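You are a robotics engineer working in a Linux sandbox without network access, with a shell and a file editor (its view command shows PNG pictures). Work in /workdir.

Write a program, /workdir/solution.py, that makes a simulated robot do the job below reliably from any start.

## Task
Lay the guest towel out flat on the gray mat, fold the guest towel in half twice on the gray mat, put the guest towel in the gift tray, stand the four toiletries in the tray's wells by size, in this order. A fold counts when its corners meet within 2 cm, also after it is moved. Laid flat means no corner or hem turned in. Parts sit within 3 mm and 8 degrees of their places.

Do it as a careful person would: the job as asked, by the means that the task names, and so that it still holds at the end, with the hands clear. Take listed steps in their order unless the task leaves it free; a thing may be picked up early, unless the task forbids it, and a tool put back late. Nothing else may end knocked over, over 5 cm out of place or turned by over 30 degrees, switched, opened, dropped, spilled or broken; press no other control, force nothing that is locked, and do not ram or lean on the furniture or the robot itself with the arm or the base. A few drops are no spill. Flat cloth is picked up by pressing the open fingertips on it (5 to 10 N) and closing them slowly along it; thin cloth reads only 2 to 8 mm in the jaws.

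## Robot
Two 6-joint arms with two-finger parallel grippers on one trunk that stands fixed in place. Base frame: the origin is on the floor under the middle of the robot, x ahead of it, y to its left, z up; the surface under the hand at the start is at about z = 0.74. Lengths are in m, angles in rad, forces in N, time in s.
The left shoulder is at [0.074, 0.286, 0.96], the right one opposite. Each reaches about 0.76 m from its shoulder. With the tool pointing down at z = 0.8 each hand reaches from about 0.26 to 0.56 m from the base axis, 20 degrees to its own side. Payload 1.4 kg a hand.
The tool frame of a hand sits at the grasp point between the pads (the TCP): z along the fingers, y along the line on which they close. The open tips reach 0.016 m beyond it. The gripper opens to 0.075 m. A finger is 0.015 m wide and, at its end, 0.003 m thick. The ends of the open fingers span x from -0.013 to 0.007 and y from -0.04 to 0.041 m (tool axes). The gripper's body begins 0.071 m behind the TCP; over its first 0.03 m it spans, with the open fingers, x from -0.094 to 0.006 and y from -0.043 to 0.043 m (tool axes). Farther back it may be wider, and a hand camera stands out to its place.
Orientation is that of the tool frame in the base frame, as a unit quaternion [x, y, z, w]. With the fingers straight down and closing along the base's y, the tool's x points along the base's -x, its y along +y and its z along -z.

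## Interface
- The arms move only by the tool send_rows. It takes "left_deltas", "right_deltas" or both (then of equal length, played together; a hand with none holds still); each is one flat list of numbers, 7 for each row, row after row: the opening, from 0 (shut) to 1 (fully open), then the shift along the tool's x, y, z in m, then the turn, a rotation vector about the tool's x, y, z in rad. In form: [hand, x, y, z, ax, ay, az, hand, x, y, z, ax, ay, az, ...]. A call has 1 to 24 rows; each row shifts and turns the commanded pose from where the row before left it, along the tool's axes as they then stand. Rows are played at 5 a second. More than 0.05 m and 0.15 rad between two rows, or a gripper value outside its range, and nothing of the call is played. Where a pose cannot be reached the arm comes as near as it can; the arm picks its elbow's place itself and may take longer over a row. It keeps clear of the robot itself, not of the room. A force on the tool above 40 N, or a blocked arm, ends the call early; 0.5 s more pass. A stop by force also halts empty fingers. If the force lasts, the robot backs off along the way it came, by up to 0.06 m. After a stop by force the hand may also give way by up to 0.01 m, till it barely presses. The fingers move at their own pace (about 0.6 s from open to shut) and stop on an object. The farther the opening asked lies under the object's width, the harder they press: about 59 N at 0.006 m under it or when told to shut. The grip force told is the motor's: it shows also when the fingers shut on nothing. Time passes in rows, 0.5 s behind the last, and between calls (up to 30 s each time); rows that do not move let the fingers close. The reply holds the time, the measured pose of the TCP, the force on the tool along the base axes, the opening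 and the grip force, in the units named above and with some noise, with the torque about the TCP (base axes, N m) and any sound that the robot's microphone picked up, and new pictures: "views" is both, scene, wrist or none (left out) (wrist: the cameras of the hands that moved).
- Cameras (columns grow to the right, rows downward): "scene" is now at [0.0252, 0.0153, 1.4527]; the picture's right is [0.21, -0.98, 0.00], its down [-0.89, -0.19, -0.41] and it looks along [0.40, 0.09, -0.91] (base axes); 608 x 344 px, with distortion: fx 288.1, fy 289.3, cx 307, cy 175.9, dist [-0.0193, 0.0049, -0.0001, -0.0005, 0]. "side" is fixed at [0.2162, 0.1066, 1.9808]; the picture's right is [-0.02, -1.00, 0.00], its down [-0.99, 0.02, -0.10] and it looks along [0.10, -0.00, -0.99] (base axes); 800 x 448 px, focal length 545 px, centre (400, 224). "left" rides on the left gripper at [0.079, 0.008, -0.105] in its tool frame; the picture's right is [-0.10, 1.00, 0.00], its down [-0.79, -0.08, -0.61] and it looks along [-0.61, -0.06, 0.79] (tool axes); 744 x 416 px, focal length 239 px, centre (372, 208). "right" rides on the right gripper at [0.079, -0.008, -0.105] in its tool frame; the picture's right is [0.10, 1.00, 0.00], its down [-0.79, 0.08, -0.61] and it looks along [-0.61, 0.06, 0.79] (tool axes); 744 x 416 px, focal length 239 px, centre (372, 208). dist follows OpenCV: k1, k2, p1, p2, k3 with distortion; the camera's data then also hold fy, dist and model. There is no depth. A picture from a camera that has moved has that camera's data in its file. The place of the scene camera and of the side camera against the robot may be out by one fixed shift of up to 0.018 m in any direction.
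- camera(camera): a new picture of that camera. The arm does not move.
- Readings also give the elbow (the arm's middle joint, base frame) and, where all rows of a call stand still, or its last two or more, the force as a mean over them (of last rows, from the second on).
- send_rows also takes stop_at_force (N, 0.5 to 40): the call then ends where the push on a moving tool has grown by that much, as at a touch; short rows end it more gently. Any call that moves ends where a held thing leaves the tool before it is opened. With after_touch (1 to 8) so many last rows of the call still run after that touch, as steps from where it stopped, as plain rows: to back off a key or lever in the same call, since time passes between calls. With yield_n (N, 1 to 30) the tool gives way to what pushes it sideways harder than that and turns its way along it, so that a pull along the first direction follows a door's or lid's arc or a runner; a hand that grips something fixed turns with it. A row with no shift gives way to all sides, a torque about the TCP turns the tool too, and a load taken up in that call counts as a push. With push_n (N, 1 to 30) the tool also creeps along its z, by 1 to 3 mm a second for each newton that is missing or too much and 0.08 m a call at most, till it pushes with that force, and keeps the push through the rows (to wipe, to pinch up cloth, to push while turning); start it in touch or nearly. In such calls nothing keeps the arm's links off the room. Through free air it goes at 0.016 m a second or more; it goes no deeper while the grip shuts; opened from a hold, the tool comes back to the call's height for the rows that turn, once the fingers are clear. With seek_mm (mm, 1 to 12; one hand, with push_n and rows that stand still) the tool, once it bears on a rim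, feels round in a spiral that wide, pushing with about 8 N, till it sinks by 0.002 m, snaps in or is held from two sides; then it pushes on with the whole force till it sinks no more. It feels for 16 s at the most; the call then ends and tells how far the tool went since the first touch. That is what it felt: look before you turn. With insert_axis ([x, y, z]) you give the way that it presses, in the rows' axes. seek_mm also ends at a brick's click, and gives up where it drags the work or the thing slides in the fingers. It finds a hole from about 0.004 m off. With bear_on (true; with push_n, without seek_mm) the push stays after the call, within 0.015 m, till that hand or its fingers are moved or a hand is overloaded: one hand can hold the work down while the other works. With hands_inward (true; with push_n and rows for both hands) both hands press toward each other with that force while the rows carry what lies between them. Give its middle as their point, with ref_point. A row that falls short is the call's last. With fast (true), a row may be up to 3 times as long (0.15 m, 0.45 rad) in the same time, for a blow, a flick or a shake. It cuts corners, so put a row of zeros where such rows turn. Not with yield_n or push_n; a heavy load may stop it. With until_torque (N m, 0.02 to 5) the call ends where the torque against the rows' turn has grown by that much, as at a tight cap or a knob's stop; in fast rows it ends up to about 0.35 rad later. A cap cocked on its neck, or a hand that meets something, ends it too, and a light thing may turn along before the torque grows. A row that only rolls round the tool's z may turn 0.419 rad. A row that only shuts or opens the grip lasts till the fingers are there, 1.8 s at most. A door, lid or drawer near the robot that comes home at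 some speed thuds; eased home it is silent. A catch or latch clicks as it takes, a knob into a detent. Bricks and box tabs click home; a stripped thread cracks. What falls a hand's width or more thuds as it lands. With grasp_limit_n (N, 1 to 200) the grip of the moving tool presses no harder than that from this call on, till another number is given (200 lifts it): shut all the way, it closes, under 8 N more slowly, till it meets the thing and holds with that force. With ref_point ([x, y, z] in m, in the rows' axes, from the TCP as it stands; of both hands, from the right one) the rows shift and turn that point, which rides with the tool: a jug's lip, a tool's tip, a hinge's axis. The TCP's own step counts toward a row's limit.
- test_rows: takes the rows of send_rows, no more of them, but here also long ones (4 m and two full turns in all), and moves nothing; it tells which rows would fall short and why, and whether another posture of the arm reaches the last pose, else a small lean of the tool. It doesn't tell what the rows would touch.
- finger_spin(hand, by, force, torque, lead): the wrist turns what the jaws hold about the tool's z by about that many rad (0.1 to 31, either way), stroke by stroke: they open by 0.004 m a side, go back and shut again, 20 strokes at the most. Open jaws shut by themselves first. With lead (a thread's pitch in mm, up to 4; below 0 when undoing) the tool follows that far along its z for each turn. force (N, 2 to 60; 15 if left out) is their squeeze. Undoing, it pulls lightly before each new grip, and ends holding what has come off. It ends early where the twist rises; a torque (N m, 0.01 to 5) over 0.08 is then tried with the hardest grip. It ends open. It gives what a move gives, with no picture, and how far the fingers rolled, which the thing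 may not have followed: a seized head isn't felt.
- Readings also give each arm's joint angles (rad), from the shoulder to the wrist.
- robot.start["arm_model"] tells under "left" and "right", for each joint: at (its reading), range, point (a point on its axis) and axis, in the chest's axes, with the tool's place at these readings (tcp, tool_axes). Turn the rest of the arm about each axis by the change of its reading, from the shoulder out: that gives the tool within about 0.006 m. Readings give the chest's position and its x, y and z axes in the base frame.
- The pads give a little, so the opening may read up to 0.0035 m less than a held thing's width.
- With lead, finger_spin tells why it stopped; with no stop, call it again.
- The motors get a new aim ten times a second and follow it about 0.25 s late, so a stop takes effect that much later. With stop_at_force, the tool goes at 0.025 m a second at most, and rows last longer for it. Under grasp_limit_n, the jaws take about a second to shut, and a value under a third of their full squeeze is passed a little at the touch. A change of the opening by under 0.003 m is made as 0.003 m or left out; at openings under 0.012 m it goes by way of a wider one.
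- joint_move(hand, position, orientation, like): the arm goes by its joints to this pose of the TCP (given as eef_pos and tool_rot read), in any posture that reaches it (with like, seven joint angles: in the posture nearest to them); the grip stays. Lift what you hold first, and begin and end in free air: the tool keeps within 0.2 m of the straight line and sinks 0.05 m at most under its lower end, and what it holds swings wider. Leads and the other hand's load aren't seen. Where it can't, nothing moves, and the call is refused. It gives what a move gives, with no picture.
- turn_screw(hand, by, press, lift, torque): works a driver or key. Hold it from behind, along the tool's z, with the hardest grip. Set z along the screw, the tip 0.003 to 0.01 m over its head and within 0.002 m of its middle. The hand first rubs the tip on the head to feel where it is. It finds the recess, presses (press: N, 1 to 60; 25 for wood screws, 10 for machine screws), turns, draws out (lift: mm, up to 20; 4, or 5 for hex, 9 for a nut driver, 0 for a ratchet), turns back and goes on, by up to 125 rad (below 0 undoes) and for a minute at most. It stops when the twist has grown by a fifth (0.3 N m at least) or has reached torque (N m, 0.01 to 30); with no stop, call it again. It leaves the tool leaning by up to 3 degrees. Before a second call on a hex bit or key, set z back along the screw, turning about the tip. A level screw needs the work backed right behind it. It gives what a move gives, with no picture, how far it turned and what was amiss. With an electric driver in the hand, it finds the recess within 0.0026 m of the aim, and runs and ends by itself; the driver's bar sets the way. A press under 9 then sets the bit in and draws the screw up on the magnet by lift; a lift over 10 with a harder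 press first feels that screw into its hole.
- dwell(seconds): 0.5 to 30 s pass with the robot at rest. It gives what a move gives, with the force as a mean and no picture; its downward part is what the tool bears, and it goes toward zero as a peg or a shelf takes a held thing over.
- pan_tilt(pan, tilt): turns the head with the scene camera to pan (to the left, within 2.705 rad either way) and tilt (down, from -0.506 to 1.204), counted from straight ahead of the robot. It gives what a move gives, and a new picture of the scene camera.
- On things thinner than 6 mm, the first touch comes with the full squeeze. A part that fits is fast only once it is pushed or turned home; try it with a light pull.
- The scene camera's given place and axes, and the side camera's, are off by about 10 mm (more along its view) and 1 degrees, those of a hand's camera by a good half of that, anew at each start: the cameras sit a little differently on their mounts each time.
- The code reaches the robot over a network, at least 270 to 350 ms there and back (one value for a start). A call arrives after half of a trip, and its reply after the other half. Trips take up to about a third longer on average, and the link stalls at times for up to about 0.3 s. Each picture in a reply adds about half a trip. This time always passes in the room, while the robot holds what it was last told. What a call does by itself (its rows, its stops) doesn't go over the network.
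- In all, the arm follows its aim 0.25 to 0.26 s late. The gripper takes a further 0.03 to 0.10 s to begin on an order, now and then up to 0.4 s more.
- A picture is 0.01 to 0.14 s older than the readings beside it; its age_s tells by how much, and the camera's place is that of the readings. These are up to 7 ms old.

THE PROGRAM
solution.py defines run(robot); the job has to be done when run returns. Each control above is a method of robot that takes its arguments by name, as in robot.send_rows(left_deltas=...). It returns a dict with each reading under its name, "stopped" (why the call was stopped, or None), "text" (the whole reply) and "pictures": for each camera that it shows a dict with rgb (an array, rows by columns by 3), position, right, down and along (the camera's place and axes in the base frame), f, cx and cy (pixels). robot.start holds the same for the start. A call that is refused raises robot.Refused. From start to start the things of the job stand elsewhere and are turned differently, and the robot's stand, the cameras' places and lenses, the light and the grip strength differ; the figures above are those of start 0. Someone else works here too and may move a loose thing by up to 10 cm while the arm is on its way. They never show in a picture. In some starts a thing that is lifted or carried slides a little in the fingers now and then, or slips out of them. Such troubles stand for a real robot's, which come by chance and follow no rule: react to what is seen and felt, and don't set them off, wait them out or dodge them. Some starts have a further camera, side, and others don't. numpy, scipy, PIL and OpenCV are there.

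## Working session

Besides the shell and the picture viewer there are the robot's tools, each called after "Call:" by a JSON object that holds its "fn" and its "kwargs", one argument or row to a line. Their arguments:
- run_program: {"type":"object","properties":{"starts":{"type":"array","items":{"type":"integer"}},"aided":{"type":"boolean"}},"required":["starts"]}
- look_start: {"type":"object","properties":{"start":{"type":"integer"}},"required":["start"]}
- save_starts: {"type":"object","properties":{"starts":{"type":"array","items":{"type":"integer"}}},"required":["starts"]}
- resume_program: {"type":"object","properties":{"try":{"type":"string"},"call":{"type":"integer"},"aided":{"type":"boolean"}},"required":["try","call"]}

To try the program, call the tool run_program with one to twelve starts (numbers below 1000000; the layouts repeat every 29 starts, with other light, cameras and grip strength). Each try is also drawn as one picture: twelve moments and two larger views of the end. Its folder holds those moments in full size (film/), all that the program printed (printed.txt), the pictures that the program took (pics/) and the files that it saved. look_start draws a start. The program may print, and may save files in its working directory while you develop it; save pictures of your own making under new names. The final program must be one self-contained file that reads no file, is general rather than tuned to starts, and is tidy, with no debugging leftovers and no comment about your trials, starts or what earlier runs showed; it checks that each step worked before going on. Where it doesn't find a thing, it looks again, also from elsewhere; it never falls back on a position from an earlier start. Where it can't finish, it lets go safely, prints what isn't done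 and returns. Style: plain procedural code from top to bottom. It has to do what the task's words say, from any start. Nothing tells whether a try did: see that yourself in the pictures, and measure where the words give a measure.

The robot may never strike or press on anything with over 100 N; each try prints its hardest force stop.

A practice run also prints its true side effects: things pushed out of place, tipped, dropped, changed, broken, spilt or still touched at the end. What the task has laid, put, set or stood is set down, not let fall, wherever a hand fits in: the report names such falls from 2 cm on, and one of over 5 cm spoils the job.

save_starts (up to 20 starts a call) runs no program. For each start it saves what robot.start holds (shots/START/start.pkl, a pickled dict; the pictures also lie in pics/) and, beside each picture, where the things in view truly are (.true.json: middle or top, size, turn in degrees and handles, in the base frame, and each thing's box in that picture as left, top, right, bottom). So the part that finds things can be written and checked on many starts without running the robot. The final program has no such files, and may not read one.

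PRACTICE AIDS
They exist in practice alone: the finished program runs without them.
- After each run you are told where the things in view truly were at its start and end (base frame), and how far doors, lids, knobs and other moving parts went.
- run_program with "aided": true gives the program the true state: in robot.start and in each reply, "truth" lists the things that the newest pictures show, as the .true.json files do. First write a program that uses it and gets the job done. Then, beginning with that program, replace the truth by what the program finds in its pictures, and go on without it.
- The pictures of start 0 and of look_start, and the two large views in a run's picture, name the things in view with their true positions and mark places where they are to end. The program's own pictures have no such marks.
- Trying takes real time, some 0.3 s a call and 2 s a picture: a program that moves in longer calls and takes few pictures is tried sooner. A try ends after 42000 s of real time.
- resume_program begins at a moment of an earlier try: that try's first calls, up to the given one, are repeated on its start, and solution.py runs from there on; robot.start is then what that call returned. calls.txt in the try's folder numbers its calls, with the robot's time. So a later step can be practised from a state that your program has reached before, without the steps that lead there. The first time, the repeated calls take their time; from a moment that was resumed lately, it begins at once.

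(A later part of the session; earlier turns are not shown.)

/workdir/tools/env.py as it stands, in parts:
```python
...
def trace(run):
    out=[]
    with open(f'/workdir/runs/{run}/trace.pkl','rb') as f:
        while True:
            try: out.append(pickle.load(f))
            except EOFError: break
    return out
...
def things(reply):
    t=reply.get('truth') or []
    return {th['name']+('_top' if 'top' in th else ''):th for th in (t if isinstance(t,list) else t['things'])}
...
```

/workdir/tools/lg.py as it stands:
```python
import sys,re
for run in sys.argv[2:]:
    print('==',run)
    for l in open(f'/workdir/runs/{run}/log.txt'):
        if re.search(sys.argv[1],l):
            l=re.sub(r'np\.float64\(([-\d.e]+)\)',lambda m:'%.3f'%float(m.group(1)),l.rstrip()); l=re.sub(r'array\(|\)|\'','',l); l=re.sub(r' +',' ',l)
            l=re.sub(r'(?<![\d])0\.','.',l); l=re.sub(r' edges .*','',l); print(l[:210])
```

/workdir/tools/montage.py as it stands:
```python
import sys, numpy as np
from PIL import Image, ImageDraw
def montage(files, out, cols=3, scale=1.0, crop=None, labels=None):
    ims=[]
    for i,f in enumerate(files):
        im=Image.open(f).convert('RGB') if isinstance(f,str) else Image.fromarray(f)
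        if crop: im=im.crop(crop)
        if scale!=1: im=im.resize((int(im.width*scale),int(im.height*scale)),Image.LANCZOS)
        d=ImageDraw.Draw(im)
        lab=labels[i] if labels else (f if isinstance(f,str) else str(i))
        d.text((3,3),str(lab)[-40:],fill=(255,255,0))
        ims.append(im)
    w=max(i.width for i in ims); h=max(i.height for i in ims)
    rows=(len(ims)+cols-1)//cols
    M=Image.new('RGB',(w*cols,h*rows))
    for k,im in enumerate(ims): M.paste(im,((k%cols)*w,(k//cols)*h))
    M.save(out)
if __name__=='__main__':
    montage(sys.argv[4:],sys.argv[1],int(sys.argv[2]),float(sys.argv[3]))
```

View /workdir/tmp/a.png

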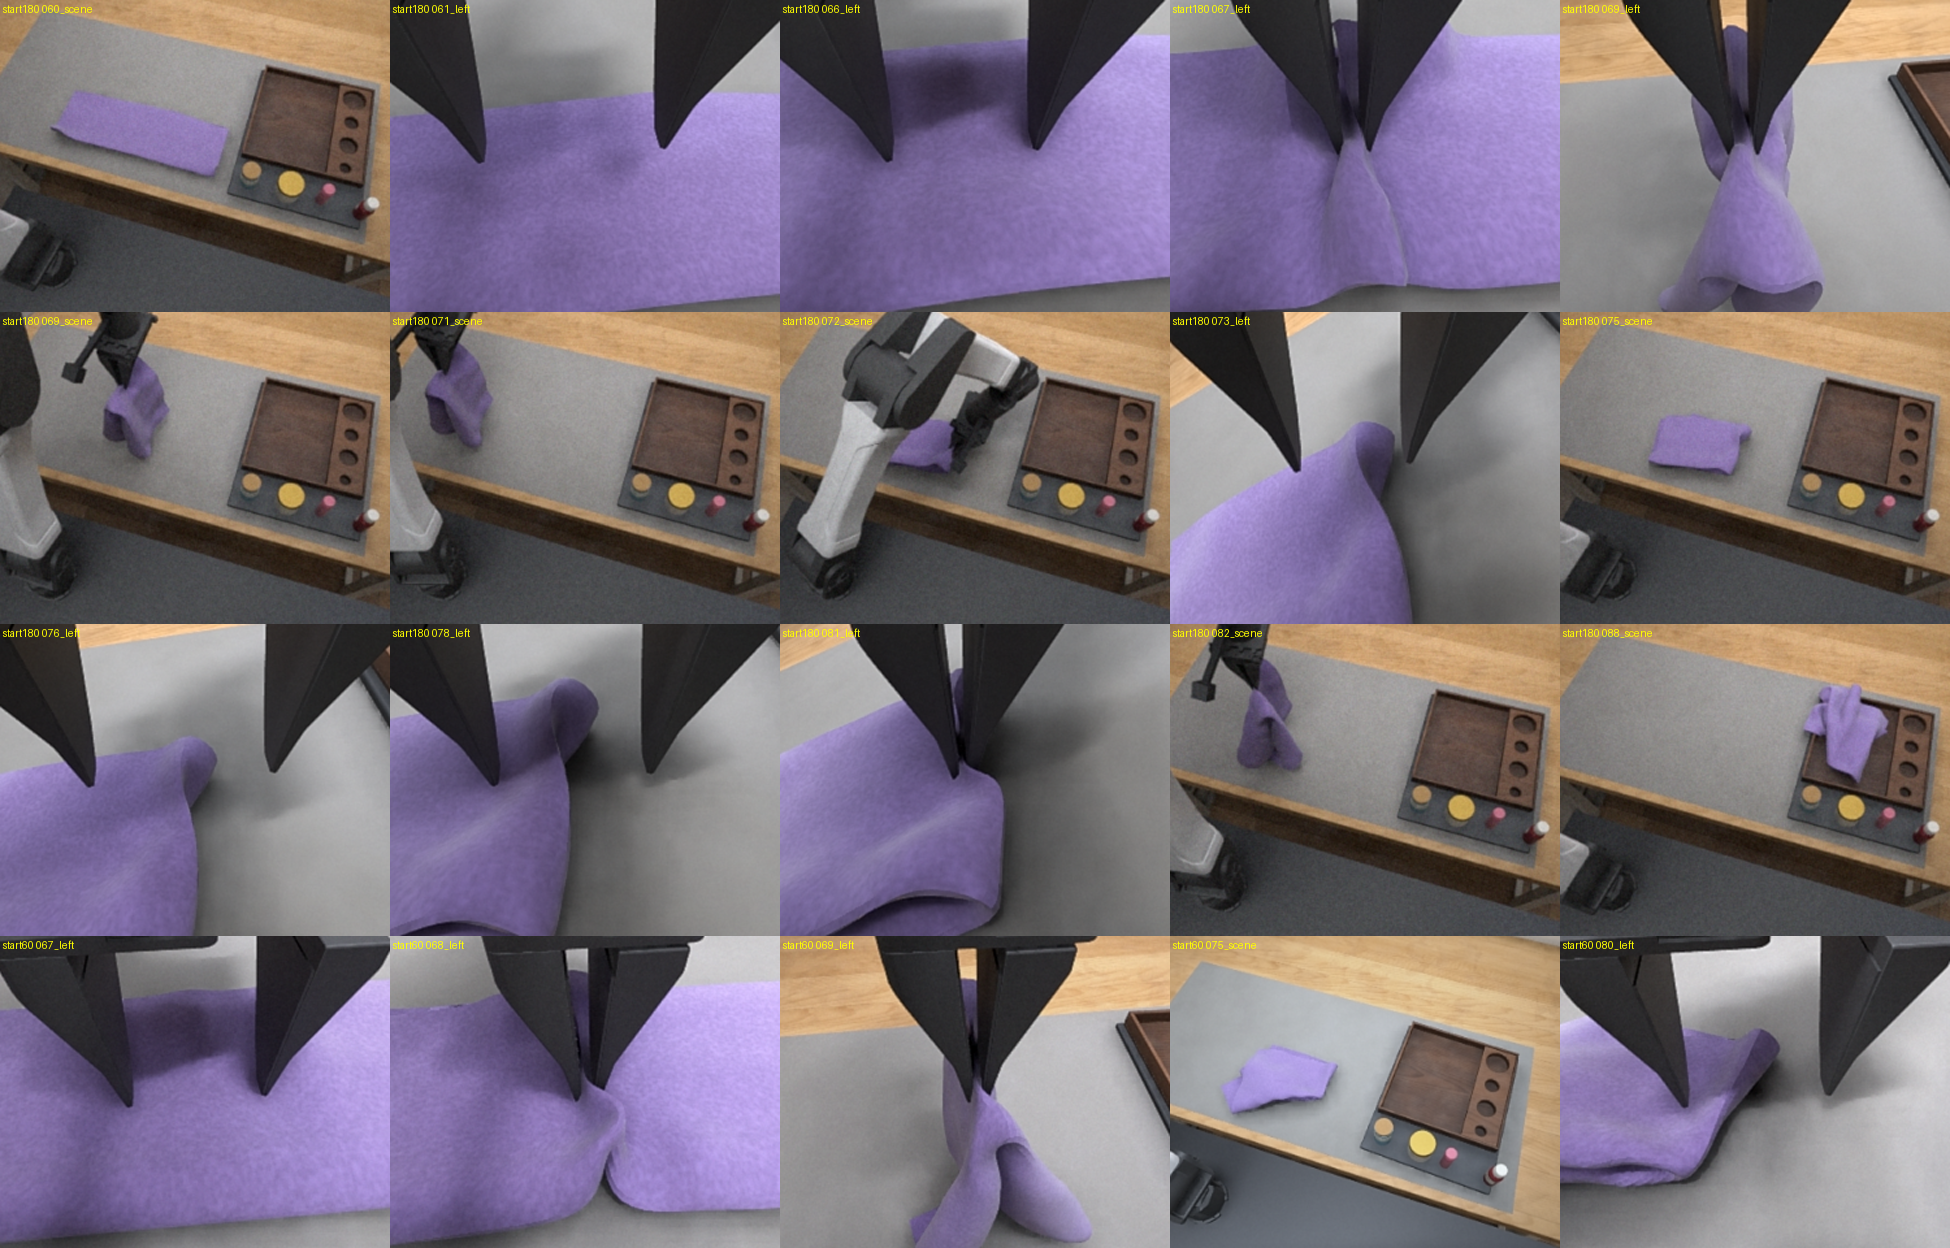

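```bash
cd /workdir; python tools/lg.py 'TOWEL' 013_start0 011_start0 | cut -c1-150; which gcc cc g++ clang tcc rustc go; python -c "import numba" ; python -c "import mujoco"; python -V; nproc; free -g | head -2; pip list 2>/dev/null | head -40; python - <<'E'
import sys; sys.path.insert(0,'/workdir/tools')
from env import *
tr=trace('015_start180'); print(things(tr[60]['reply'])['guest towel'])
E
```

```text
== 013_start0
[223] start TOWEL [[.455, .454, .746], [.447, .447, .754], [.521, .115, .747], [.495, .082, .743]] open .5 top .767
[237] up TOWEL [[.455, .454, .746], [.447, .447, .754], [.525, .135, .764], [.498, .083, .743]] open .5 top .779
[240] there TOWEL [[.455, .454, .746], [.447, .447, .754], [.491, .111, .751], [.499, .081, .743]] open .5 top .771
[243] adjusted TOWEL [[.455, .454, .746], [.447, .447, .754], [.491, .092, .757], [.499, .082, .743]] open .5 top .773
[258] over2 TOWEL [[.486, .179, .828], [.482, .168, .839], [.491, .093, .757], [.499, .082, .743]] open .29 top .846
[262] folded2 TOWEL [[.486, .116, .774], [.484, .11, .772], [.493, .085, .755], [.497, .079, .743]] open .27 top .787
[265] fold2 TOWEL [[.49, .111, .761], [.484, .095, .766], [.493, .083, .753], [.497, .077, .743]] open .27 top .788
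[268] fold2b TOWEL [[.49, .111, .761], [.484, .095, .766], [.493, .083, .753], [.497, .077, .743]] open .27 top .788
[283] lifted TOWEL [[.529, .178, .812], [.497, .238, .945], [.467, .192, .962], [.507, .19, .881]] open .13 top .985
== 011_start0
[223] start TOWEL [[.455, .454, .746], [.447, .447, .754], [.521, .115, .747], [.495, .082, .743]] open .5 top .767
[243] lifted TOWEL [[.459, .419, .773], [.456, .411, .784], [.521, .116, .747], [.495, .083, .743]] open .47 top .796
[247] over2 TOWEL [[.483, .196, .839], [.477, .196, .846], [.521, .116, .746], [.495, .083, .743]] open .28 top .857
[252] folded2 TOWEL [[.487, .127, .774], [.482, .128, .779], [.526, .107, .748], [.504, .073, .743]] open .27 top .792
[258] fold2 TOWEL [[.493, .119, .757], [.483, .095, .759], [.526, .112, .745], [.503, .078, .743]] open .29 top .781
Python 3.13.15
2
               total        used        free      shared  buff/cache   available
Mem:               3           0           3           0           0           3
{'name': 'guest towel', 'centre': [0.377, 0.298, 0.753], 'corners': [[0.305, 0.383, 0.758], [0.322, 0.207, 0.76], [0.438, 0.195, 0.759], [0.415, 0.407, 0.749]], 'top_z': 0.777, 'own_corners': [[0.453, 0.346, 0.743], [0.408, 0.406, 0.743], [0.415, 0.407, 0.749], [0.422, 0.394, 0.757]], 'lies_open': 0.28}which: no gcc in (/usr/local/sbin:/usr/local/bin:/usr/sbin:/usr/bin:/sbin:/bin)
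which: no cc in (/usr/local/sbin:/usr/local/bin:/usr/sbin:/usr/bin:/sbin:/bin)
which: no g++ in (/usr/local/sbin:/usr/local/bin:/usr/sbin:/usr/bin:/sbin:/bin)
which: no clang in (/usr/local/sbin:/usr/local/bin:/usr/sbin:/usr/bin:/sbin:/bin)
which: no tcc in (/usr/local/sbin:/usr/local/bin:/usr/sbin:/usr/bin:/sbin:/bin)
which: no rustc in (/usr/local/sbin:/usr/local/bin:/usr/sbin:/usr/bin:/sbin:/bin)
which: no go in (/usr/local/sbin:/usr/local/bin:/usr/sbin:/usr/bin:/sbin:/bin)
Traceback (most recent call last):
  File "<string>", line 1, in <module>
    import numba
ModuleNotFoundError: No module named 'numba'
```

```bash
cd /workdir && ls && ls src tools && wc -l src/*.py
```

```text
__pycache__
pics
runs
shots
solution.py
src
start0
tmp
tools
src:
a_base.py
b_move.py
c_see.py
d_survey.py
dev.py
e_tray.py
f_hand.py
g_towel.py
h_cloth.py
i_fold.py
old
x2.py
x3.py
x4.py
x5.py
xp.py

tools:
build.sh
env.py
fake.py
fake_resume.py
kin.py
lay.py
lg.py
lib0.py
montage.py
pinches.py
plan.py
summ.py
viz.py
wr.py
  138 src/a_base.py
  111 src/b_move.py
  229 src/c_see.py
  148 src/d_survey.py
   64 src/dev.py
   78 src/e_tray.py
  124 src/f_hand.py
  108 src/g_towel.py
  260 src/h_cloth.py
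   96 src/i_fold.py
  107 src/x2.py
   63 src/x3.py
   69 src/x4.py
   21 src/x5.py
   25 src/xp.py
 1641 total
```

```bash
cd /workdir && cat src/a_base.py src/b_move.py
```

```text
import re

import numpy as np
import cv2
from scipy import ndimage
from scipy.spatial import cKDTree
from scipy.spatial.transform import Rotation

HANDS = ("left", "right")
SIDE = {"left": 1.0, "right": -1.0}
UP = np.array([0.0, 0.0, 1.0])
JAW = 0.075
TIP = 0.016
TABLE = 0.74

state = {}


def unit(v):
    v = np.asarray(v, float)
    return v / np.maximum(np.linalg.norm(v, axis=-1, keepdims=True), 1e-12)


def length(v):
    return np.linalg.norm(v, axis=-1)


def turn(vector):
    return cv2.Rodrigues(np.asarray(vector, float))[0]


def turn_vector(matrix):
    return Rotation.from_matrix(matrix).as_rotvec()


def wrap(angle, period=2 * np.pi):
    return (angle + period / 2) % period - period / 2


def heading(v):
    return float(np.arctan2(v[1], v[0]))


def ray(angle):
    return np.stack([np.cos(angle), np.sin(angle)], -1)


def left_of(v):
    return np.asarray(v)[..., 1::-1] * [-1, 1]


def at(xy, z):
    xy = np.asarray(xy, float)[..., :2]
    return np.concatenate([xy, np.zeros_like(xy[..., :1]) + np.asarray(z)[..., None]], -1)


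# ---------------------------------------------------------------- the arms

LOW = np.array([-2.58, -1.535, 0.035, -1.535, 0.035, -2.059])
HIGH = np.array([3.02, 2.059, 3.054, 1.535, 3.106, 2.059])
UPPER_ARM, FOREARM, CROOK = 0.264, np.hypot(0.245, 0.06), np.arctan2(0.06, 0.245)
WRIST = np.array([-0.044, 0.0, -0.1664])


def arm_base(hand):
    return np.array([0.06, 0.3 * SIDE[hand]])


def bearing(hand, p):
    return heading(np.asarray(p)[:2] - arm_base(hand))


def tool_axes(yaw, tilt=0.0, toward=0.0):
    """Fingers down, turned by yaw, then leaned so that they point toward a heading."""
    lean = turn(np.array([np.sin(toward), -np.cos(toward), 0.0]) * tilt)
    return lean @ turn(UP * yaw) @ np.diag([-1.0, 1.0, -1.0])


def joint_angles(hand, p, R):
    """Joint angles for tool poses (any leading shape), and the arm's spare length."""
    wrist = p + R @ WRIST
    d = wrist[..., :2] - arm_base(hand)
    azimuth = np.arctan2(d[..., 1], d[..., 0])
    out = at(ray(azimuth), 0.0)
    across = at(left_of(out), 0.0)
    z = R[..., 2]
    pitch = np.arctan2((z * out).sum(-1), z[..., 2]) % (2 * np.pi)
    hinge = out * np.cos(pitch)[..., None] - UP * np.sin(pitch)[..., None]
    swing = np.arcsin(np.clip((z * across).sum(-1), -1, 1))
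    roll = np.arctan2(-(hinge * R[..., 1]).sum(-1), (hinge * R[..., 0]).sum(-1))
    r = length(d) - 0.02 - 0.074 * np.sin(pitch)
    h = wrist[..., 2] - 0.96 - 0.074 * np.cos(pitch)
    span = np.hypot(r, h)
    bend = np.arccos(np.clip((span ** 2 - UPPER_ARM ** 2 - FOREARM ** 2) / (2 * UPPER_ARM * FOREARM), -1, 1))
    shoulder = np.arctan2(r, h) - np.arctan2(FOREARM * np.sin(bend), UPPER_ARM + FOREARM * np.cos(bend))
    elbow = bend + CROOK
    s = SIDE[hand]
    q = np.stack([-s * azimuth, shoulder, elbow, pitch - shoulder - elbow, np.pi / 2 + s * swing, -s * roll], -1)
    return q, UPPER_ARM + FOREARM - span


def reach_margin(hand, p, R):
    """How far inside its limits the arm is at these poses, in rad; below zero is out of reach."""
    q, spare = joint_angles(hand, p, R)
    return np.minimum(np.minimum(q - LOW, HIGH - q).min(-1), spare * 10)


def joint_lines(hand, p, R):
    """Each joint's axis, a point on it, and the lever at which the hand's weight bends it."""
    q = joint_angles(hand, p, R)[0]
    out = at(ray(-SIDE[hand] * q[0]), 0.0)
    across = at(left_of(out), 0.0)
    pitches = np.array([np.pi / 2, q[1], q[1] + q[2] - CROOK, q[1:4].sum(), q[1:4].sum() + np.pi / 2])
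    links = np.outer(np.sin(pitches), out) + np.outer(np.cos(pitches), UP)
    points = at(arm_base(hand), 0.96) + np.cumsum(links * [[0.02], [UPPER_ARM], [FOREARM], [0.074], [0]], 0)
    points = np.vstack([at(arm_base(hand), 0.96), points])
    levers = (points[5] + 0.05 * R[:, 2] - points) @ out * [0, 1, 1, 1, 0, 0]
    return [UP, across, across, across, links[4], R[:, 2]], points, levers


def true_pose(hand, p, R, error=None, lines=None):
    """Where the tool really is at a reading; error holds six joint offsets, a sag and a shift."""
    error = state["error"][hand] if error is None else error
    axes, points, levers = lines or joint_lines(hand, p, R)
    for k in range(5, -1, -1):
        bent = turn(axes[k] * (error[k] + error[6] * levers[k]))
        p, R = points[k] + bent @ (p - points[k]), bent @ R
    return p + error[7:10], R


def reading_for(hand, p, R):
    """The reading at which the tool really is at this pose."""
    read_p, read_R = p, R
    for _ in range(4):
        got_p, got_R = true_pose(hand, read_p, read_R)
        read_p, read_R = read_p + p - got_p, turn(turn_vector(R @ got_R.T)) @ read_R
    return read_p, read_R


# ---------------------------------------------------------------- moving

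def reading(hand, reply=None):
    reply = reply or state["reply"]
    return np.array(reply[hand + "_eef_pos"]), Rotation.from_quat(reply[hand + "_tool_rot"]).as_matrix()


def measured(hand):
    return true_pose(hand, *reading(hand))


def fingertip(hand):
    p, R = measured(hand)
    return p + R[:, 2] * TIP


def grip_width(hand):
    return state["reply"][hand + "_grip_width"]


def begin(robot):
    state.clear()
    state.update(robot=robot, reply=robot.start, head=np.zeros(6), cast={}, solids={})
    state["error"] = {h: np.zeros(13) for h in HANDS}
    state["mount"] = {h: np.zeros(3) for h in HANDS}
    state["sent"] = {h: reading(h) for h in HANDS}
    state["aim"] = {h: reading(h) for h in HANDS}
    state["jaw"] = {h: min(grip_width(h), JAW) for h in HANDS}


def step(p=None, R=None, jaw=None, rows=1):
    """One leg of a path; what is left out stays as it was."""
    return p, R, jaw, rows


def move(paths, speed=0.045, views=None, **options):
    """Play paths of equally many legs, one for each hand that moves; speed is in m a row.

    Returns whether they were played to their end."""
    fast = speed > 0.045
    spin = 0.33 if fast else 0.125
    poses = {h: [(*state["aim"][h], state["jaw"][h])] for h in paths}
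    for legs in zip(*paths.values()):
        ends, count = {}, 1
        for hand, (p, R, jaw, rows) in zip(paths, legs):
            p0, R0, jaw0 = poses[hand][-1]
            shift = np.zeros(3) if p is None else np.asarray(p, float) - p0
            twist = np.zeros(3) if R is None else turn_vector(R0.T @ R)
            ends[hand] = shift, twist, 0.0 if jaw is None else jaw - jaw0
            count = max(count, rows, int(np.ceil(max(length(shift) / speed, length(twist) / spin) - 1e-6)))
        for hand, (shift, twist, widen) in ends.items():
            p0, R0, jaw0 = poses[hand][-1]
            poses[hand] += [(p0 + shift * t, R0 @ turn(twist * t), jaw0 + widen * t)
                            for t in np.arange(1, count + 1) / count]
    total = len(next(iter(poses.values()))) - 1
    for first in range(0, total, 24):
        last = min(first + 24, total)
        call, sent = dict(options), {}
        for hand, track in poses.items():
            rows, sent[hand] = [], [state["sent"][hand]]
            for before, (p, R, jaw) in zip(track[first:last], track[first + 1:last + 1]):
                p0, R0 = sent[hand][-1]
                still = length(p - before[0]) < 1e-9 and np.abs(R - before[1]).max() < 1e-9
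                p1, R1 = (p0, R0) if still else reading_for(hand, p, R)
                shift, twist = R0.T @ (p1 - p0), turn_vector(R0.T @ R1) * (not still)
                scale = 1 / max(1, length(shift) / (0.149 if fast else 0.0495), length(twist) / (0.44 if fast else 0.148))
                rows += [np.clip(jaw / JAW, 0, 1), *shift * scale, *twist * scale]
                sent[hand].append((p0 + R0 @ shift * scale, R0 @ turn(twist * scale)))
            call[hand + "_deltas"] = [float(v) for v in rows]
        if fast:
            call["fast"] = True
        if views and last == total:
            call["views"] = views
        reply = state["reply"] = state["robot"].send_rows(**call)
        short = {h: int(row) for h, row in re.findall(r"(left|right) hand out of reach.*?row (\d+)", reply["text"])}
        played = min(short.values(), default=last - first)
        for hand, track in poses.items():
            state["sent"][hand] = sent[hand][played]
            state["aim"][hand], state["jaw"][hand] = track[first + played][:2], track[first + played][2]
            p, R = reading(hand)
            if reply["stopped"] or hand in short or "push_n" in options or length(p - sent[hand][played][0]) > 0.03:
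                row = np.argmin([length(q - p) + 0.1 * length(turn_vector(R.T @ Q)) - 1e-6 * k
                                 for k, (q, Q) in enumerate(sent[hand])])
                state["sent"][hand] = p, R if hand in short or reply["stopped"] else sent[hand][row][1]
                state["aim"][hand] = true_pose(hand, *state["sent"][hand])
                if reply["stopped"]:
                    state["jaw"][hand] = track[first + max(row, 1)][2]
        if reply["stopped"] or short:
            return False
    return True


def settle(goals, within=0.0015, tries=3, views=None):
    """Lead the soft arms onto their goals (position and axes) by aiming past them."""
    for attempt in range(tries):
        paths = {}
        for hand, (p, R) in goals.items():
            now_p, now_R = measured(hand)
            twist = turn_vector(R @ now_R.T)
            if length(p - now_p) > within or length(twist) > 0.02:
                aim_p, aim_R = state["aim"][hand]
                shift = (p - now_p) * min(1.0, 0.02 / max(length(p - now_p), 1e-9))
                twist *= min(0.7, 0.06 / max(length(twist), 1e-9))
                paths[hand] = [step(aim_p + shift, turn(twist) @ aim_R)]
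        if not paths:
            break
        move(paths)
    if views:
        move({hand: [step()] for hand in goals}, views=views)
```

```bash
cd /workdir && cat src/f_hand.py src/c_see.py
```

```text
# ---------------------------------------------------------------- room for the hands

PLATE_EDGE, PLATE_TOP, PLATE_HALF = 0.16, 0.875, 0.45
SAFE, ROLL = 0.875, 1.95
EASES = np.stack(np.meshgrid([0, 0.12, -0.12, 0.25, -0.25, 0.45, -0.45, 0.7, -0.7], np.arange(-18, 19) * 0.08,
                             np.arange(-18, 19) * 0.08), -1).reshape(-1, 3)


def grip_axes(angles):
    """Tool axes from yaw, cant (the fingers lean along their closing line) and tilt (they lean toward the yaw)."""
    return Rotation.from_euler("ZXY", np.asarray(angles, float) * [1, 1, -1] + [0, 0, np.pi]).as_matrix()


def grip_angles(R):
    yaw, cant, rest = Rotation.from_matrix(R).as_euler("ZXY")
    return np.array([yaw, cant, wrap(np.pi - rest)])


def box_points(low, high, count):
    grid = np.stack(np.meshgrid(*[np.linspace(a, b, n) for a, b, n in zip(low, high, count)], indexing="ij"), -1)
    return grid[((grid == low) | (grid == high)).any(-1)]


def hand_points(hand, jaw):
    """Points on the fingers, the gripper's body, the camera and the wrist, in the tool frame."""
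    along = np.linspace(0.15, 1, 6)[:, None, None]
    base = box_points([-0.06, 0, -0.06], [0.013, 0.024, -0.06], (4, 2, 1))
    tip = np.column_stack([np.interp(base[:, 0], [-0.06, 0.013], [-0.007, 0.007]), base[:, 1] / 8, np.full(len(base), TIP)])
    finger = (tip + along * (base - tip)).reshape(-1, 3) + [0, jaw / 2, 0]
    camera = box_points([-0.012] * 3, [0.012] * 3, (2, 2, 2)) @ turn([0, 0.66, 0])
    camera = np.vstack([camera, np.outer([0.3, 0.6], [-0.09, 0, 0.02])]) + [0.088, 0.009 * SIDE[hand], -0.116]
    ring = at(ray(np.arange(8) * np.pi / 4) * 0.04, 0.0) + WRIST * [1, 1, 0]
    return np.vstack([finger, finger * [1, -1, 1], box_points([-0.1, -0.058, -0.105], [0.012, 0.058, -0.062], (5, 5, 2)),
                      camera, ring - UP * 0.13, ring - UP * 0.17, ring - UP * 0.21])


def clearance(points, without=()):
    """How far points are from the table, the robot's plate and all that stands on the table."""
    x, z = points[..., 0], points[..., 2]
    gap = np.minimum(z - MAT_TOP, np.maximum(x - PLATE_EDGE, np.maximum(z - PLATE_TOP, np.abs(points[..., 1]) - PLATE_HALF)))
    for name, (pose, half, rounding, top) in state["solids"].items():
        low = z < top + 0.02
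        if name not in without and low.any():
            beside = box_distance(in_frame(points[low], pose), half) - rounding
            gap[low] = np.minimum(gap[low], np.maximum(beside, z[low] - top))
    return gap


def shortfall(hand, tips, axes, jaw=0.0, without=()):
    """By how much fingertip poses miss the arm's reach or the room that the hand needs; zero where they don't."""
    places = tips - axes[..., 2] * TIP
    lack = np.maximum(1 - reach_margin(hand, places, axes) / 0.09, 0)
    tried = np.argsort(lack, kind="stable")[:np.clip((lack == 0).sum(), 12, 300)]
    points = hand_points(hand, jaw)
    room = clearance(places[tried, None] + points @ axes[tried].transpose(0, 2, 1), without)
    lack += 20
    lack[tried] += np.maximum(np.minimum(0.007, (TIP - points[:, 2]) * 0.1) - room, 0).max(-1) / 0.005 - 20
    return np.where(lack < 1e-9, 0.0, lack)


def cheapest(options, cost, lack_of):
    """The cheapest option that lacks nothing, and its cost; failing that, the nearest one, at a cost above 10."""
    best = None, np.inf
    for part in filter(len, np.split(np.argsort(cost), [1, 40, 300, 1200, 4000])):
        lack = lack_of(options[part])
        price = np.where(lack > 0, 10 + lack + 0.1 * cost[part], cost[part])
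        if price.min() < best[1]:
            best = options[part[price.argmin()]], price.min()
        if best[1] < 10:
            break
    return best


def eased(hand, tip, wish, jaw=0.0, without=()):
    """The angles nearest to the wished ones that reach and room allow at a fingertip place, and their cost."""
    yaw = bearing(hand, tip) + np.clip(wrap(wish[0] - bearing(hand, tip)), -ROLL, ROLL)
    options = np.array([yaw, wish[1], wish[2]]) + EASES
    cost = length(EASES * [1.2, 0.45, 1]) + 5 * (np.abs(options[:, 1]) > 1.45)
    return cheapest(options, cost, lambda angles: shortfall(hand, tip, grip_axes(angles), jaw, without))


def tip_step(tip, R, jaw=None, rows=1):
    return step(np.asarray(tip) - R[:, 2] * TIP, R, jaw, rows)


def air_step(hand, tip, wish, jaw=None, rows=1):
    angles = eased(hand, tip, wish, state["jaw"][hand] if jaw is None else jaw)[0]
    return tip_step(tip, grip_axes(angles), jaw, rows)


def aimed_tip(hand):
    p, R = state["aim"][hand]
    return p + R[:, 2] * TIP


def unwound(hand, tip, angles):
    """The angles with the yaw as the wrist has to turn to it."""
    return np.array([bearing(hand, tip) + wrap(angles[0] - bearing(hand, tip)), angles[1], angles[2]])


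def aimed_angles(hand):
    return unwound(hand, aimed_tip(hand), grip_angles(state["aim"][hand][1]))


def way(hand, tip, wish, jaw=None, height=SAFE, legs=4):
    """A path over everything on the table to a fingertip place."""
    start, first, last = aimed_tip(hand), aimed_angles(hand), unwound(hand, tip, wish)
    near = length(tip[:2] - start[:2]) < 0.04 and abs(last[0] - first[0]) < 0.3
    over0, over1 = (at(p, max(p[2], 0 if near else height)) for p in (start, tip))
    path = [air_step(hand, over0 + (over1 - over0) * t, first + (last - first) * t, jaw if t == 1 else None)
            for t in np.linspace(0, 1, legs + 1)]
    return path + [air_step(hand, tip, wish, jaw)]


def travel(goals, jaw=None, views=None, speed=0.09):
    """Take hands to their goals (fingertip place and wished angles) by way of a safe height."""
    return move({h: way(h, np.asarray(tip, float), wish, jaw) + [step()] for h, (tip, wish) in goals.items()}, speed, views)


def park(hands, views=None):
    away = [h for h in hands if length(state["aim"][h][0] - PARK[h][0]) > 0.03]
    return not away or travel({h: (PARK[h][0] - UP * TIP, grip_angles(PARK[h][1])) for h in away}, JAW, views)

# ---------------------------------------------------------------- cameras

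LIGHT, WARM, TRAY = range(3)
FINGER = np.array([[0.007, 0, 0.016], [-0.007, 0, 0.016], [0.007, 0.003, 0.016], [-0.007, 0.003, 0.016],
                   [0.003, 0.009, -0.007], [0.014, 0, -0.066], [0.01, 0.024, -0.066],
                   [-0.06, 0, -0.058], [-0.05, 0.024, -0.066]])
NEAR_TIP = np.array([0.007, 0.0, 0.015])


def picture(name, reply=None):
    """A picture with its camera's data, as the robot tells them."""
    reply = reply or state["reply"]
    shown = reply["pictures"][name]
    view = dict(name=name, rgb=shown["rgb"], dist=shown.get("dist"),
                f=np.array([shown["f"], shown.get("fy", shown["f"])]), c=np.array([shown["cx"], shown["cy"]]) - 0.5)
    p, R = np.array(shown["position"], float), np.column_stack([shown["right"], shown["down"], shown["along"]])
    if name in HANDS:
        tool_p, tool_R = view["reading"] = reading(name, reply)
        view.update(lines=joint_lines(name, tool_p, tool_R), jaw=reply[name + "_grip_width"])
        p, R = tool_R.T @ (p - tool_p), tool_R.T @ R
    view["told"] = p, R
    return placed(view)


def placed(view, error=None):
    """The picture with its camera put where it really is."""
    name, (p, R) = view["name"], view["told"]
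    if name not in HANDS:
        error = state["head"] if error is None else error
        return {**view, "p": p + error[3:], "R": turn(error[:3]) @ R}
    error = state["error"][name] if error is None else error
    tool_p, tool_R = true_pose(name, *view["reading"], error, view["lines"])
    askew = turn(error[10:])
    p = NEAR_TIP + askew @ (p + state["mount"][name] - NEAR_TIP)
    return {**view, "p": tool_p + tool_R @ p, "R": tool_R @ askew @ R, "tool": (tool_p, tool_R)}


def nudged(view, change):
    """The picture with its camera, and its hand, turned about the camera and shifted."""
    askew = turn(change[:3])
    moved = {**view, "p": view["p"] + change[3:], "R": askew @ view["R"]}
    if "tool" in view:
        moved["tool"] = moved["p"] + askew @ (view["tool"][0] - view["p"]), askew @ view["tool"][1]
    return moved


def look(name):
    """A new picture, with its colours worked out."""
    state["reply"] = {**state["reply"], **state["robot"].camera(camera=name)}
    return seen(name)


def seen(name, reply=None):
    return with_colours(picture(name, reply))


def distort(view, xy):
    if view["dist"] is None:
        return xy
    k1, k2, p1, p2, k3 = view["dist"]
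    x, y = xy[..., 0], xy[..., 1]
    r = np.minimum(x * x + y * y, 4.0)
    gain = 1 + r * (k1 + r * (k2 + r * k3))
    return np.stack([x * gain + 2 * p1 * x * y + p2 * (r + 2 * x * x),
                     y * gain + 2 * p2 * x * y + p1 * (r + 2 * y * y)], -1)


def project(view, points):
    local = (np.asarray(points) - view["p"]) @ view["R"]
    return distort(view, local[..., :2] / np.maximum(local[..., 2:], 1e-3)) * view["f"] + view["c"]


def rays(view, pixels):
    shown = (np.asarray(pixels, float) - view["c"]) / view["f"]
    xy = shown
    for _ in range(4):
        xy = xy + shown - distort(view, xy)
    return np.concatenate([xy, np.ones_like(xy[..., :1])], -1) @ view["R"].T


def on_level(view, pixels, z):
    d = rays(view, pixels)
    return view["p"] + d * (z - view["p"][2]) / np.minimum(d[..., 2:], -1e-3)


def sample(image, pixels, outside=0.0):
    """The image's values at these pixels (any leading shape)."""
    return ndimage.map_coordinates(image, [pixels[..., 1], pixels[..., 0]], output=np.float32, order=1, cval=outside)


def covered(view, points):
    """The pixels that the hull of these points covers."""
    mask = np.zeros(view["rgb"].shape[:2], np.uint8)
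    pixels = np.round(np.clip(project(view, points), -5000, 5000)).astype(np.int32)
    cv2.fillConvexPoly(mask, cv2.convexHull(pixels.reshape(-1, 2)), 1)
    return mask > 0


def grown(mask, pixels):
    disc = cv2.getStructuringElement(cv2.MORPH_ELLIPSE, (2 * abs(pixels) + 1,) * 2)
    return (cv2.dilate if pixels > 0 else cv2.erode)(mask.astype(np.uint8), disc) > 0


def finger_points(jaw, side):
    return (FINGER + [0, jaw / 2, 0]) * [1, side, 1]


def ramp(value, low, high):
    return np.clip((value - low) / (high - low), 0, 1)


def with_colours(view):
    """Add lightness, red and yellow tint (zero on the mat), and what the camera's own hand hides."""
    level = np.log(cv2.GaussianBlur(view["rgb"].astype(np.float32), (0, 0), 0.7) + 6)
    light, red, yellow = level.mean(2), level[..., 0] - level[..., 1], level[..., 1] - level[..., 2]
    gray = (np.hypot(red, yellow) < 0.17) & (light >= np.median(light))
    guess = (np.median(red[gray]), np.median(yellow[gray])) if gray.any() else (0.0, 0.0)
    cast = state["cast"].get(view["name"], guess)
    red, yellow = red - cast[0], yellow - cast[1]
    hidden = np.zeros(light.shape, bool)
    if view["name"] in HANDS:
        p, R = view["tool"]
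        body = np.array([[0.006, y, z] for y in (-0.05, 0.05) for z in (-0.058, -0.11)])
        for part in (finger_points(view["jaw"], 1), finger_points(view["jaw"], -1), body):
            hidden |= covered(view, p + part @ R.T)
        hidden = grown(hidden, 4)
    brown = ramp(red, 0.06, 0.16) * ramp(1.1 * red - yellow, -0.02, 0.06) * ramp(yellow, -0.02, 0.04)
    maps = [light, 1.5 * np.clip(yellow, 0, 0.6), cv2.GaussianBlur(brown, (0, 0), 0.7)]
    return {**view, "light": light, "red": red, "yellow": yellow, "cast": cast, "hidden": hidden, "maps": maps}


def fingertip_pixels(rgb):
    value = cv2.GaussianBlur(rgb.astype(np.float32), (0, 0), 0.7).max(2)
    tips = []
    for x0, x1 in ((255, 365), (380, 490)):
        part = value[130:260, x0:x1]
        dark, light = np.percentile(part, [8, 80])
        labels, _ = ndimage.label(part < dark + min(0.45 * (light - dark), 35))
        foot = labels[-1][labels[-1] > 0]
        if not len(foot):
            return None
        ys, xs = np.nonzero(labels == np.bincount(foot).argmax())
        if ys.min() < 4:
            return None
        x = xs[ys <= ys.min() + 2].mean()
        line = ys.min() + np.linspace(-4, 4, 81)
        column = ndimage.map_coordinates(part, [line, np.full(81, x)], order=1)
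        tips.append((x + x0, line[np.argmax(column < (column[0] + column[-1]) / 2)] + 130))
    return np.array(tips)


def mount_error(view):
    """How far a hand camera sits off its told place, as the open fingertips show it, or None."""
    pixels = fingertip_pixels(view["rgb"])
    if pixels is None:
        return None
    p, R = view["told"]
    d = rays({**view, "R": R}, pixels)
    span = np.array([0.0, view["jaw"] + 0.0032, 0.0])
    depth = np.linalg.lstsq(np.column_stack([-d[0], d[1]]), span, rcond=None)[0]
    error = NEAR_TIP - p - depth @ d / 2
    return error if length(depth[1] * d[1] - depth[0] * d[0] - span) < 0.002 and length(error) < 0.035 else None


# ---------------------------------------------------------------- fitting outlines

def edge(points, tangents, falling, channel, shown=True):
    """Points of an outline; the picture's channel falls across it toward `falling`."""
    rows = np.zeros((len(points), 11))
    rows[:, :3], rows[:, 3:6], rows[:, 6:9], rows[:, 9], rows[:, 10] = points, tangents, falling, channel, shown
    return rows


def straight_edge(a, b, falling, channel, shown=True, count=24):
    return edge(a + np.outer(np.linspace(0.03, 0.97, count), b - a), unit(b - a), falling, channel, shown)


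def find_edges(view, rows, window):
    """Look across an outline for the picture's edges: pixels, normals, offsets, trust and whether in view."""
    pixels = project(view, rows[:, :3])
    normals = unit(left_of(project(view, rows[:, :3] + 1e-3 * rows[:, 3:6]) - pixels))
    normals *= np.sign(((project(view, rows[:, :3] + 1e-3 * rows[:, 6:9]) - pixels) * normals).sum(1))[:, None]
    along = np.arange(-window - 3, window + 3.1, 0.5)
    track = pixels[:, None] + normals[:, None] * along[:, None]
    blocked = sample(view["hidden"], track, 1.0) > 0
    profile = np.zeros(blocked.shape, np.float32)
    for channel in np.unique(rows[:, 9]).astype(int):
        profile[rows[:, 9] == channel] = sample(view["maps"][channel], track[rows[:, 9] == channel])
    blur = 1.5 + window / 8
    fall = -2.5 * blur * ndimage.gaussian_filter1d(profile, blur, axis=1, order=1)
    fall[ndimage.maximum_filter1d(blocked, int(5 * blur), axis=1)] = 0
    score = np.minimum(fall, 0.5 + 0.1 * fall) * np.exp(-0.7 * (along / window) ** 2)
    score[(fall < np.roll(fall, 1, 1)) | (fall < np.roll(fall, -1, 1))] = -1
    best = np.argmax(score[:, 4:-4], 1) + 4
    before, peak, after = (fall[np.arange(len(rows)), best + k] for k in (-1, 0, 1))
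    offsets = along[best] + np.clip(0.25 * (before - after) / np.minimum(before - 2 * peak + after, -1e-6), -1, 1)
    in_view = rows[:, 10] * ~blocked[:, len(along) // 2] * ((rows[:, :3] - view["p"]) @ view["R"][:, 2] > 0.03)
    return pixels, normals, offsets, ramp(peak, 0.08, 0.3) * in_view, in_view


def fit_outlines(sights, x, spread, windows, centre=None):
    """Fit parameters to pictures. A sight is (outline, indices it depends on); outline(x) gives (view, edge rows).

    Returns the parameters, and for each sight how many points are in view and how many lie on an edge."""
    x = np.array(x, float)
    centre = x.copy() if centre is None else centre
    for window in windows:
        slopes, offsets, trust, counts = [], [], [], []
        for outline, used in sights:
            view, rows = outline(x)
            pixels, normals, offset, weight, in_view = find_edges(view, rows, window)
            slope = np.zeros((len(rows), len(x)))
            for k in used:
                near_view, near_rows = outline(x + 1e-5 * (np.arange(len(x)) == k))
                slope[:, k] = ((project(near_view, near_rows[:, :3]) - pixels) * normals).sum(1) / 1e-5
            slopes.append(slope * (weight > 0)[:, None])
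            offsets.append(offset)
            trust.append(weight)
            counts.append((in_view.sum(), (weight * (np.abs(offset) < 1.5)).sum()))
        J, offset, weight = np.vstack(slopes), np.concatenate(offsets), np.concatenate(trust)
        prior = np.diag((max(window / 2, 1.5) / np.asarray(spread)) ** 2)
        change = np.zeros(len(x))
        for scale in (1.0, 0.6, 0.4, 0.3):
            w = weight / (1 + ((offset - J @ change) / (scale * window)) ** 2) ** 2
            change = np.linalg.solve(J.T @ (J * w[:, None]) + prior, J.T @ (w * offset) - prior @ (x - centre))
        x += change
    return x, np.array(counts)
```

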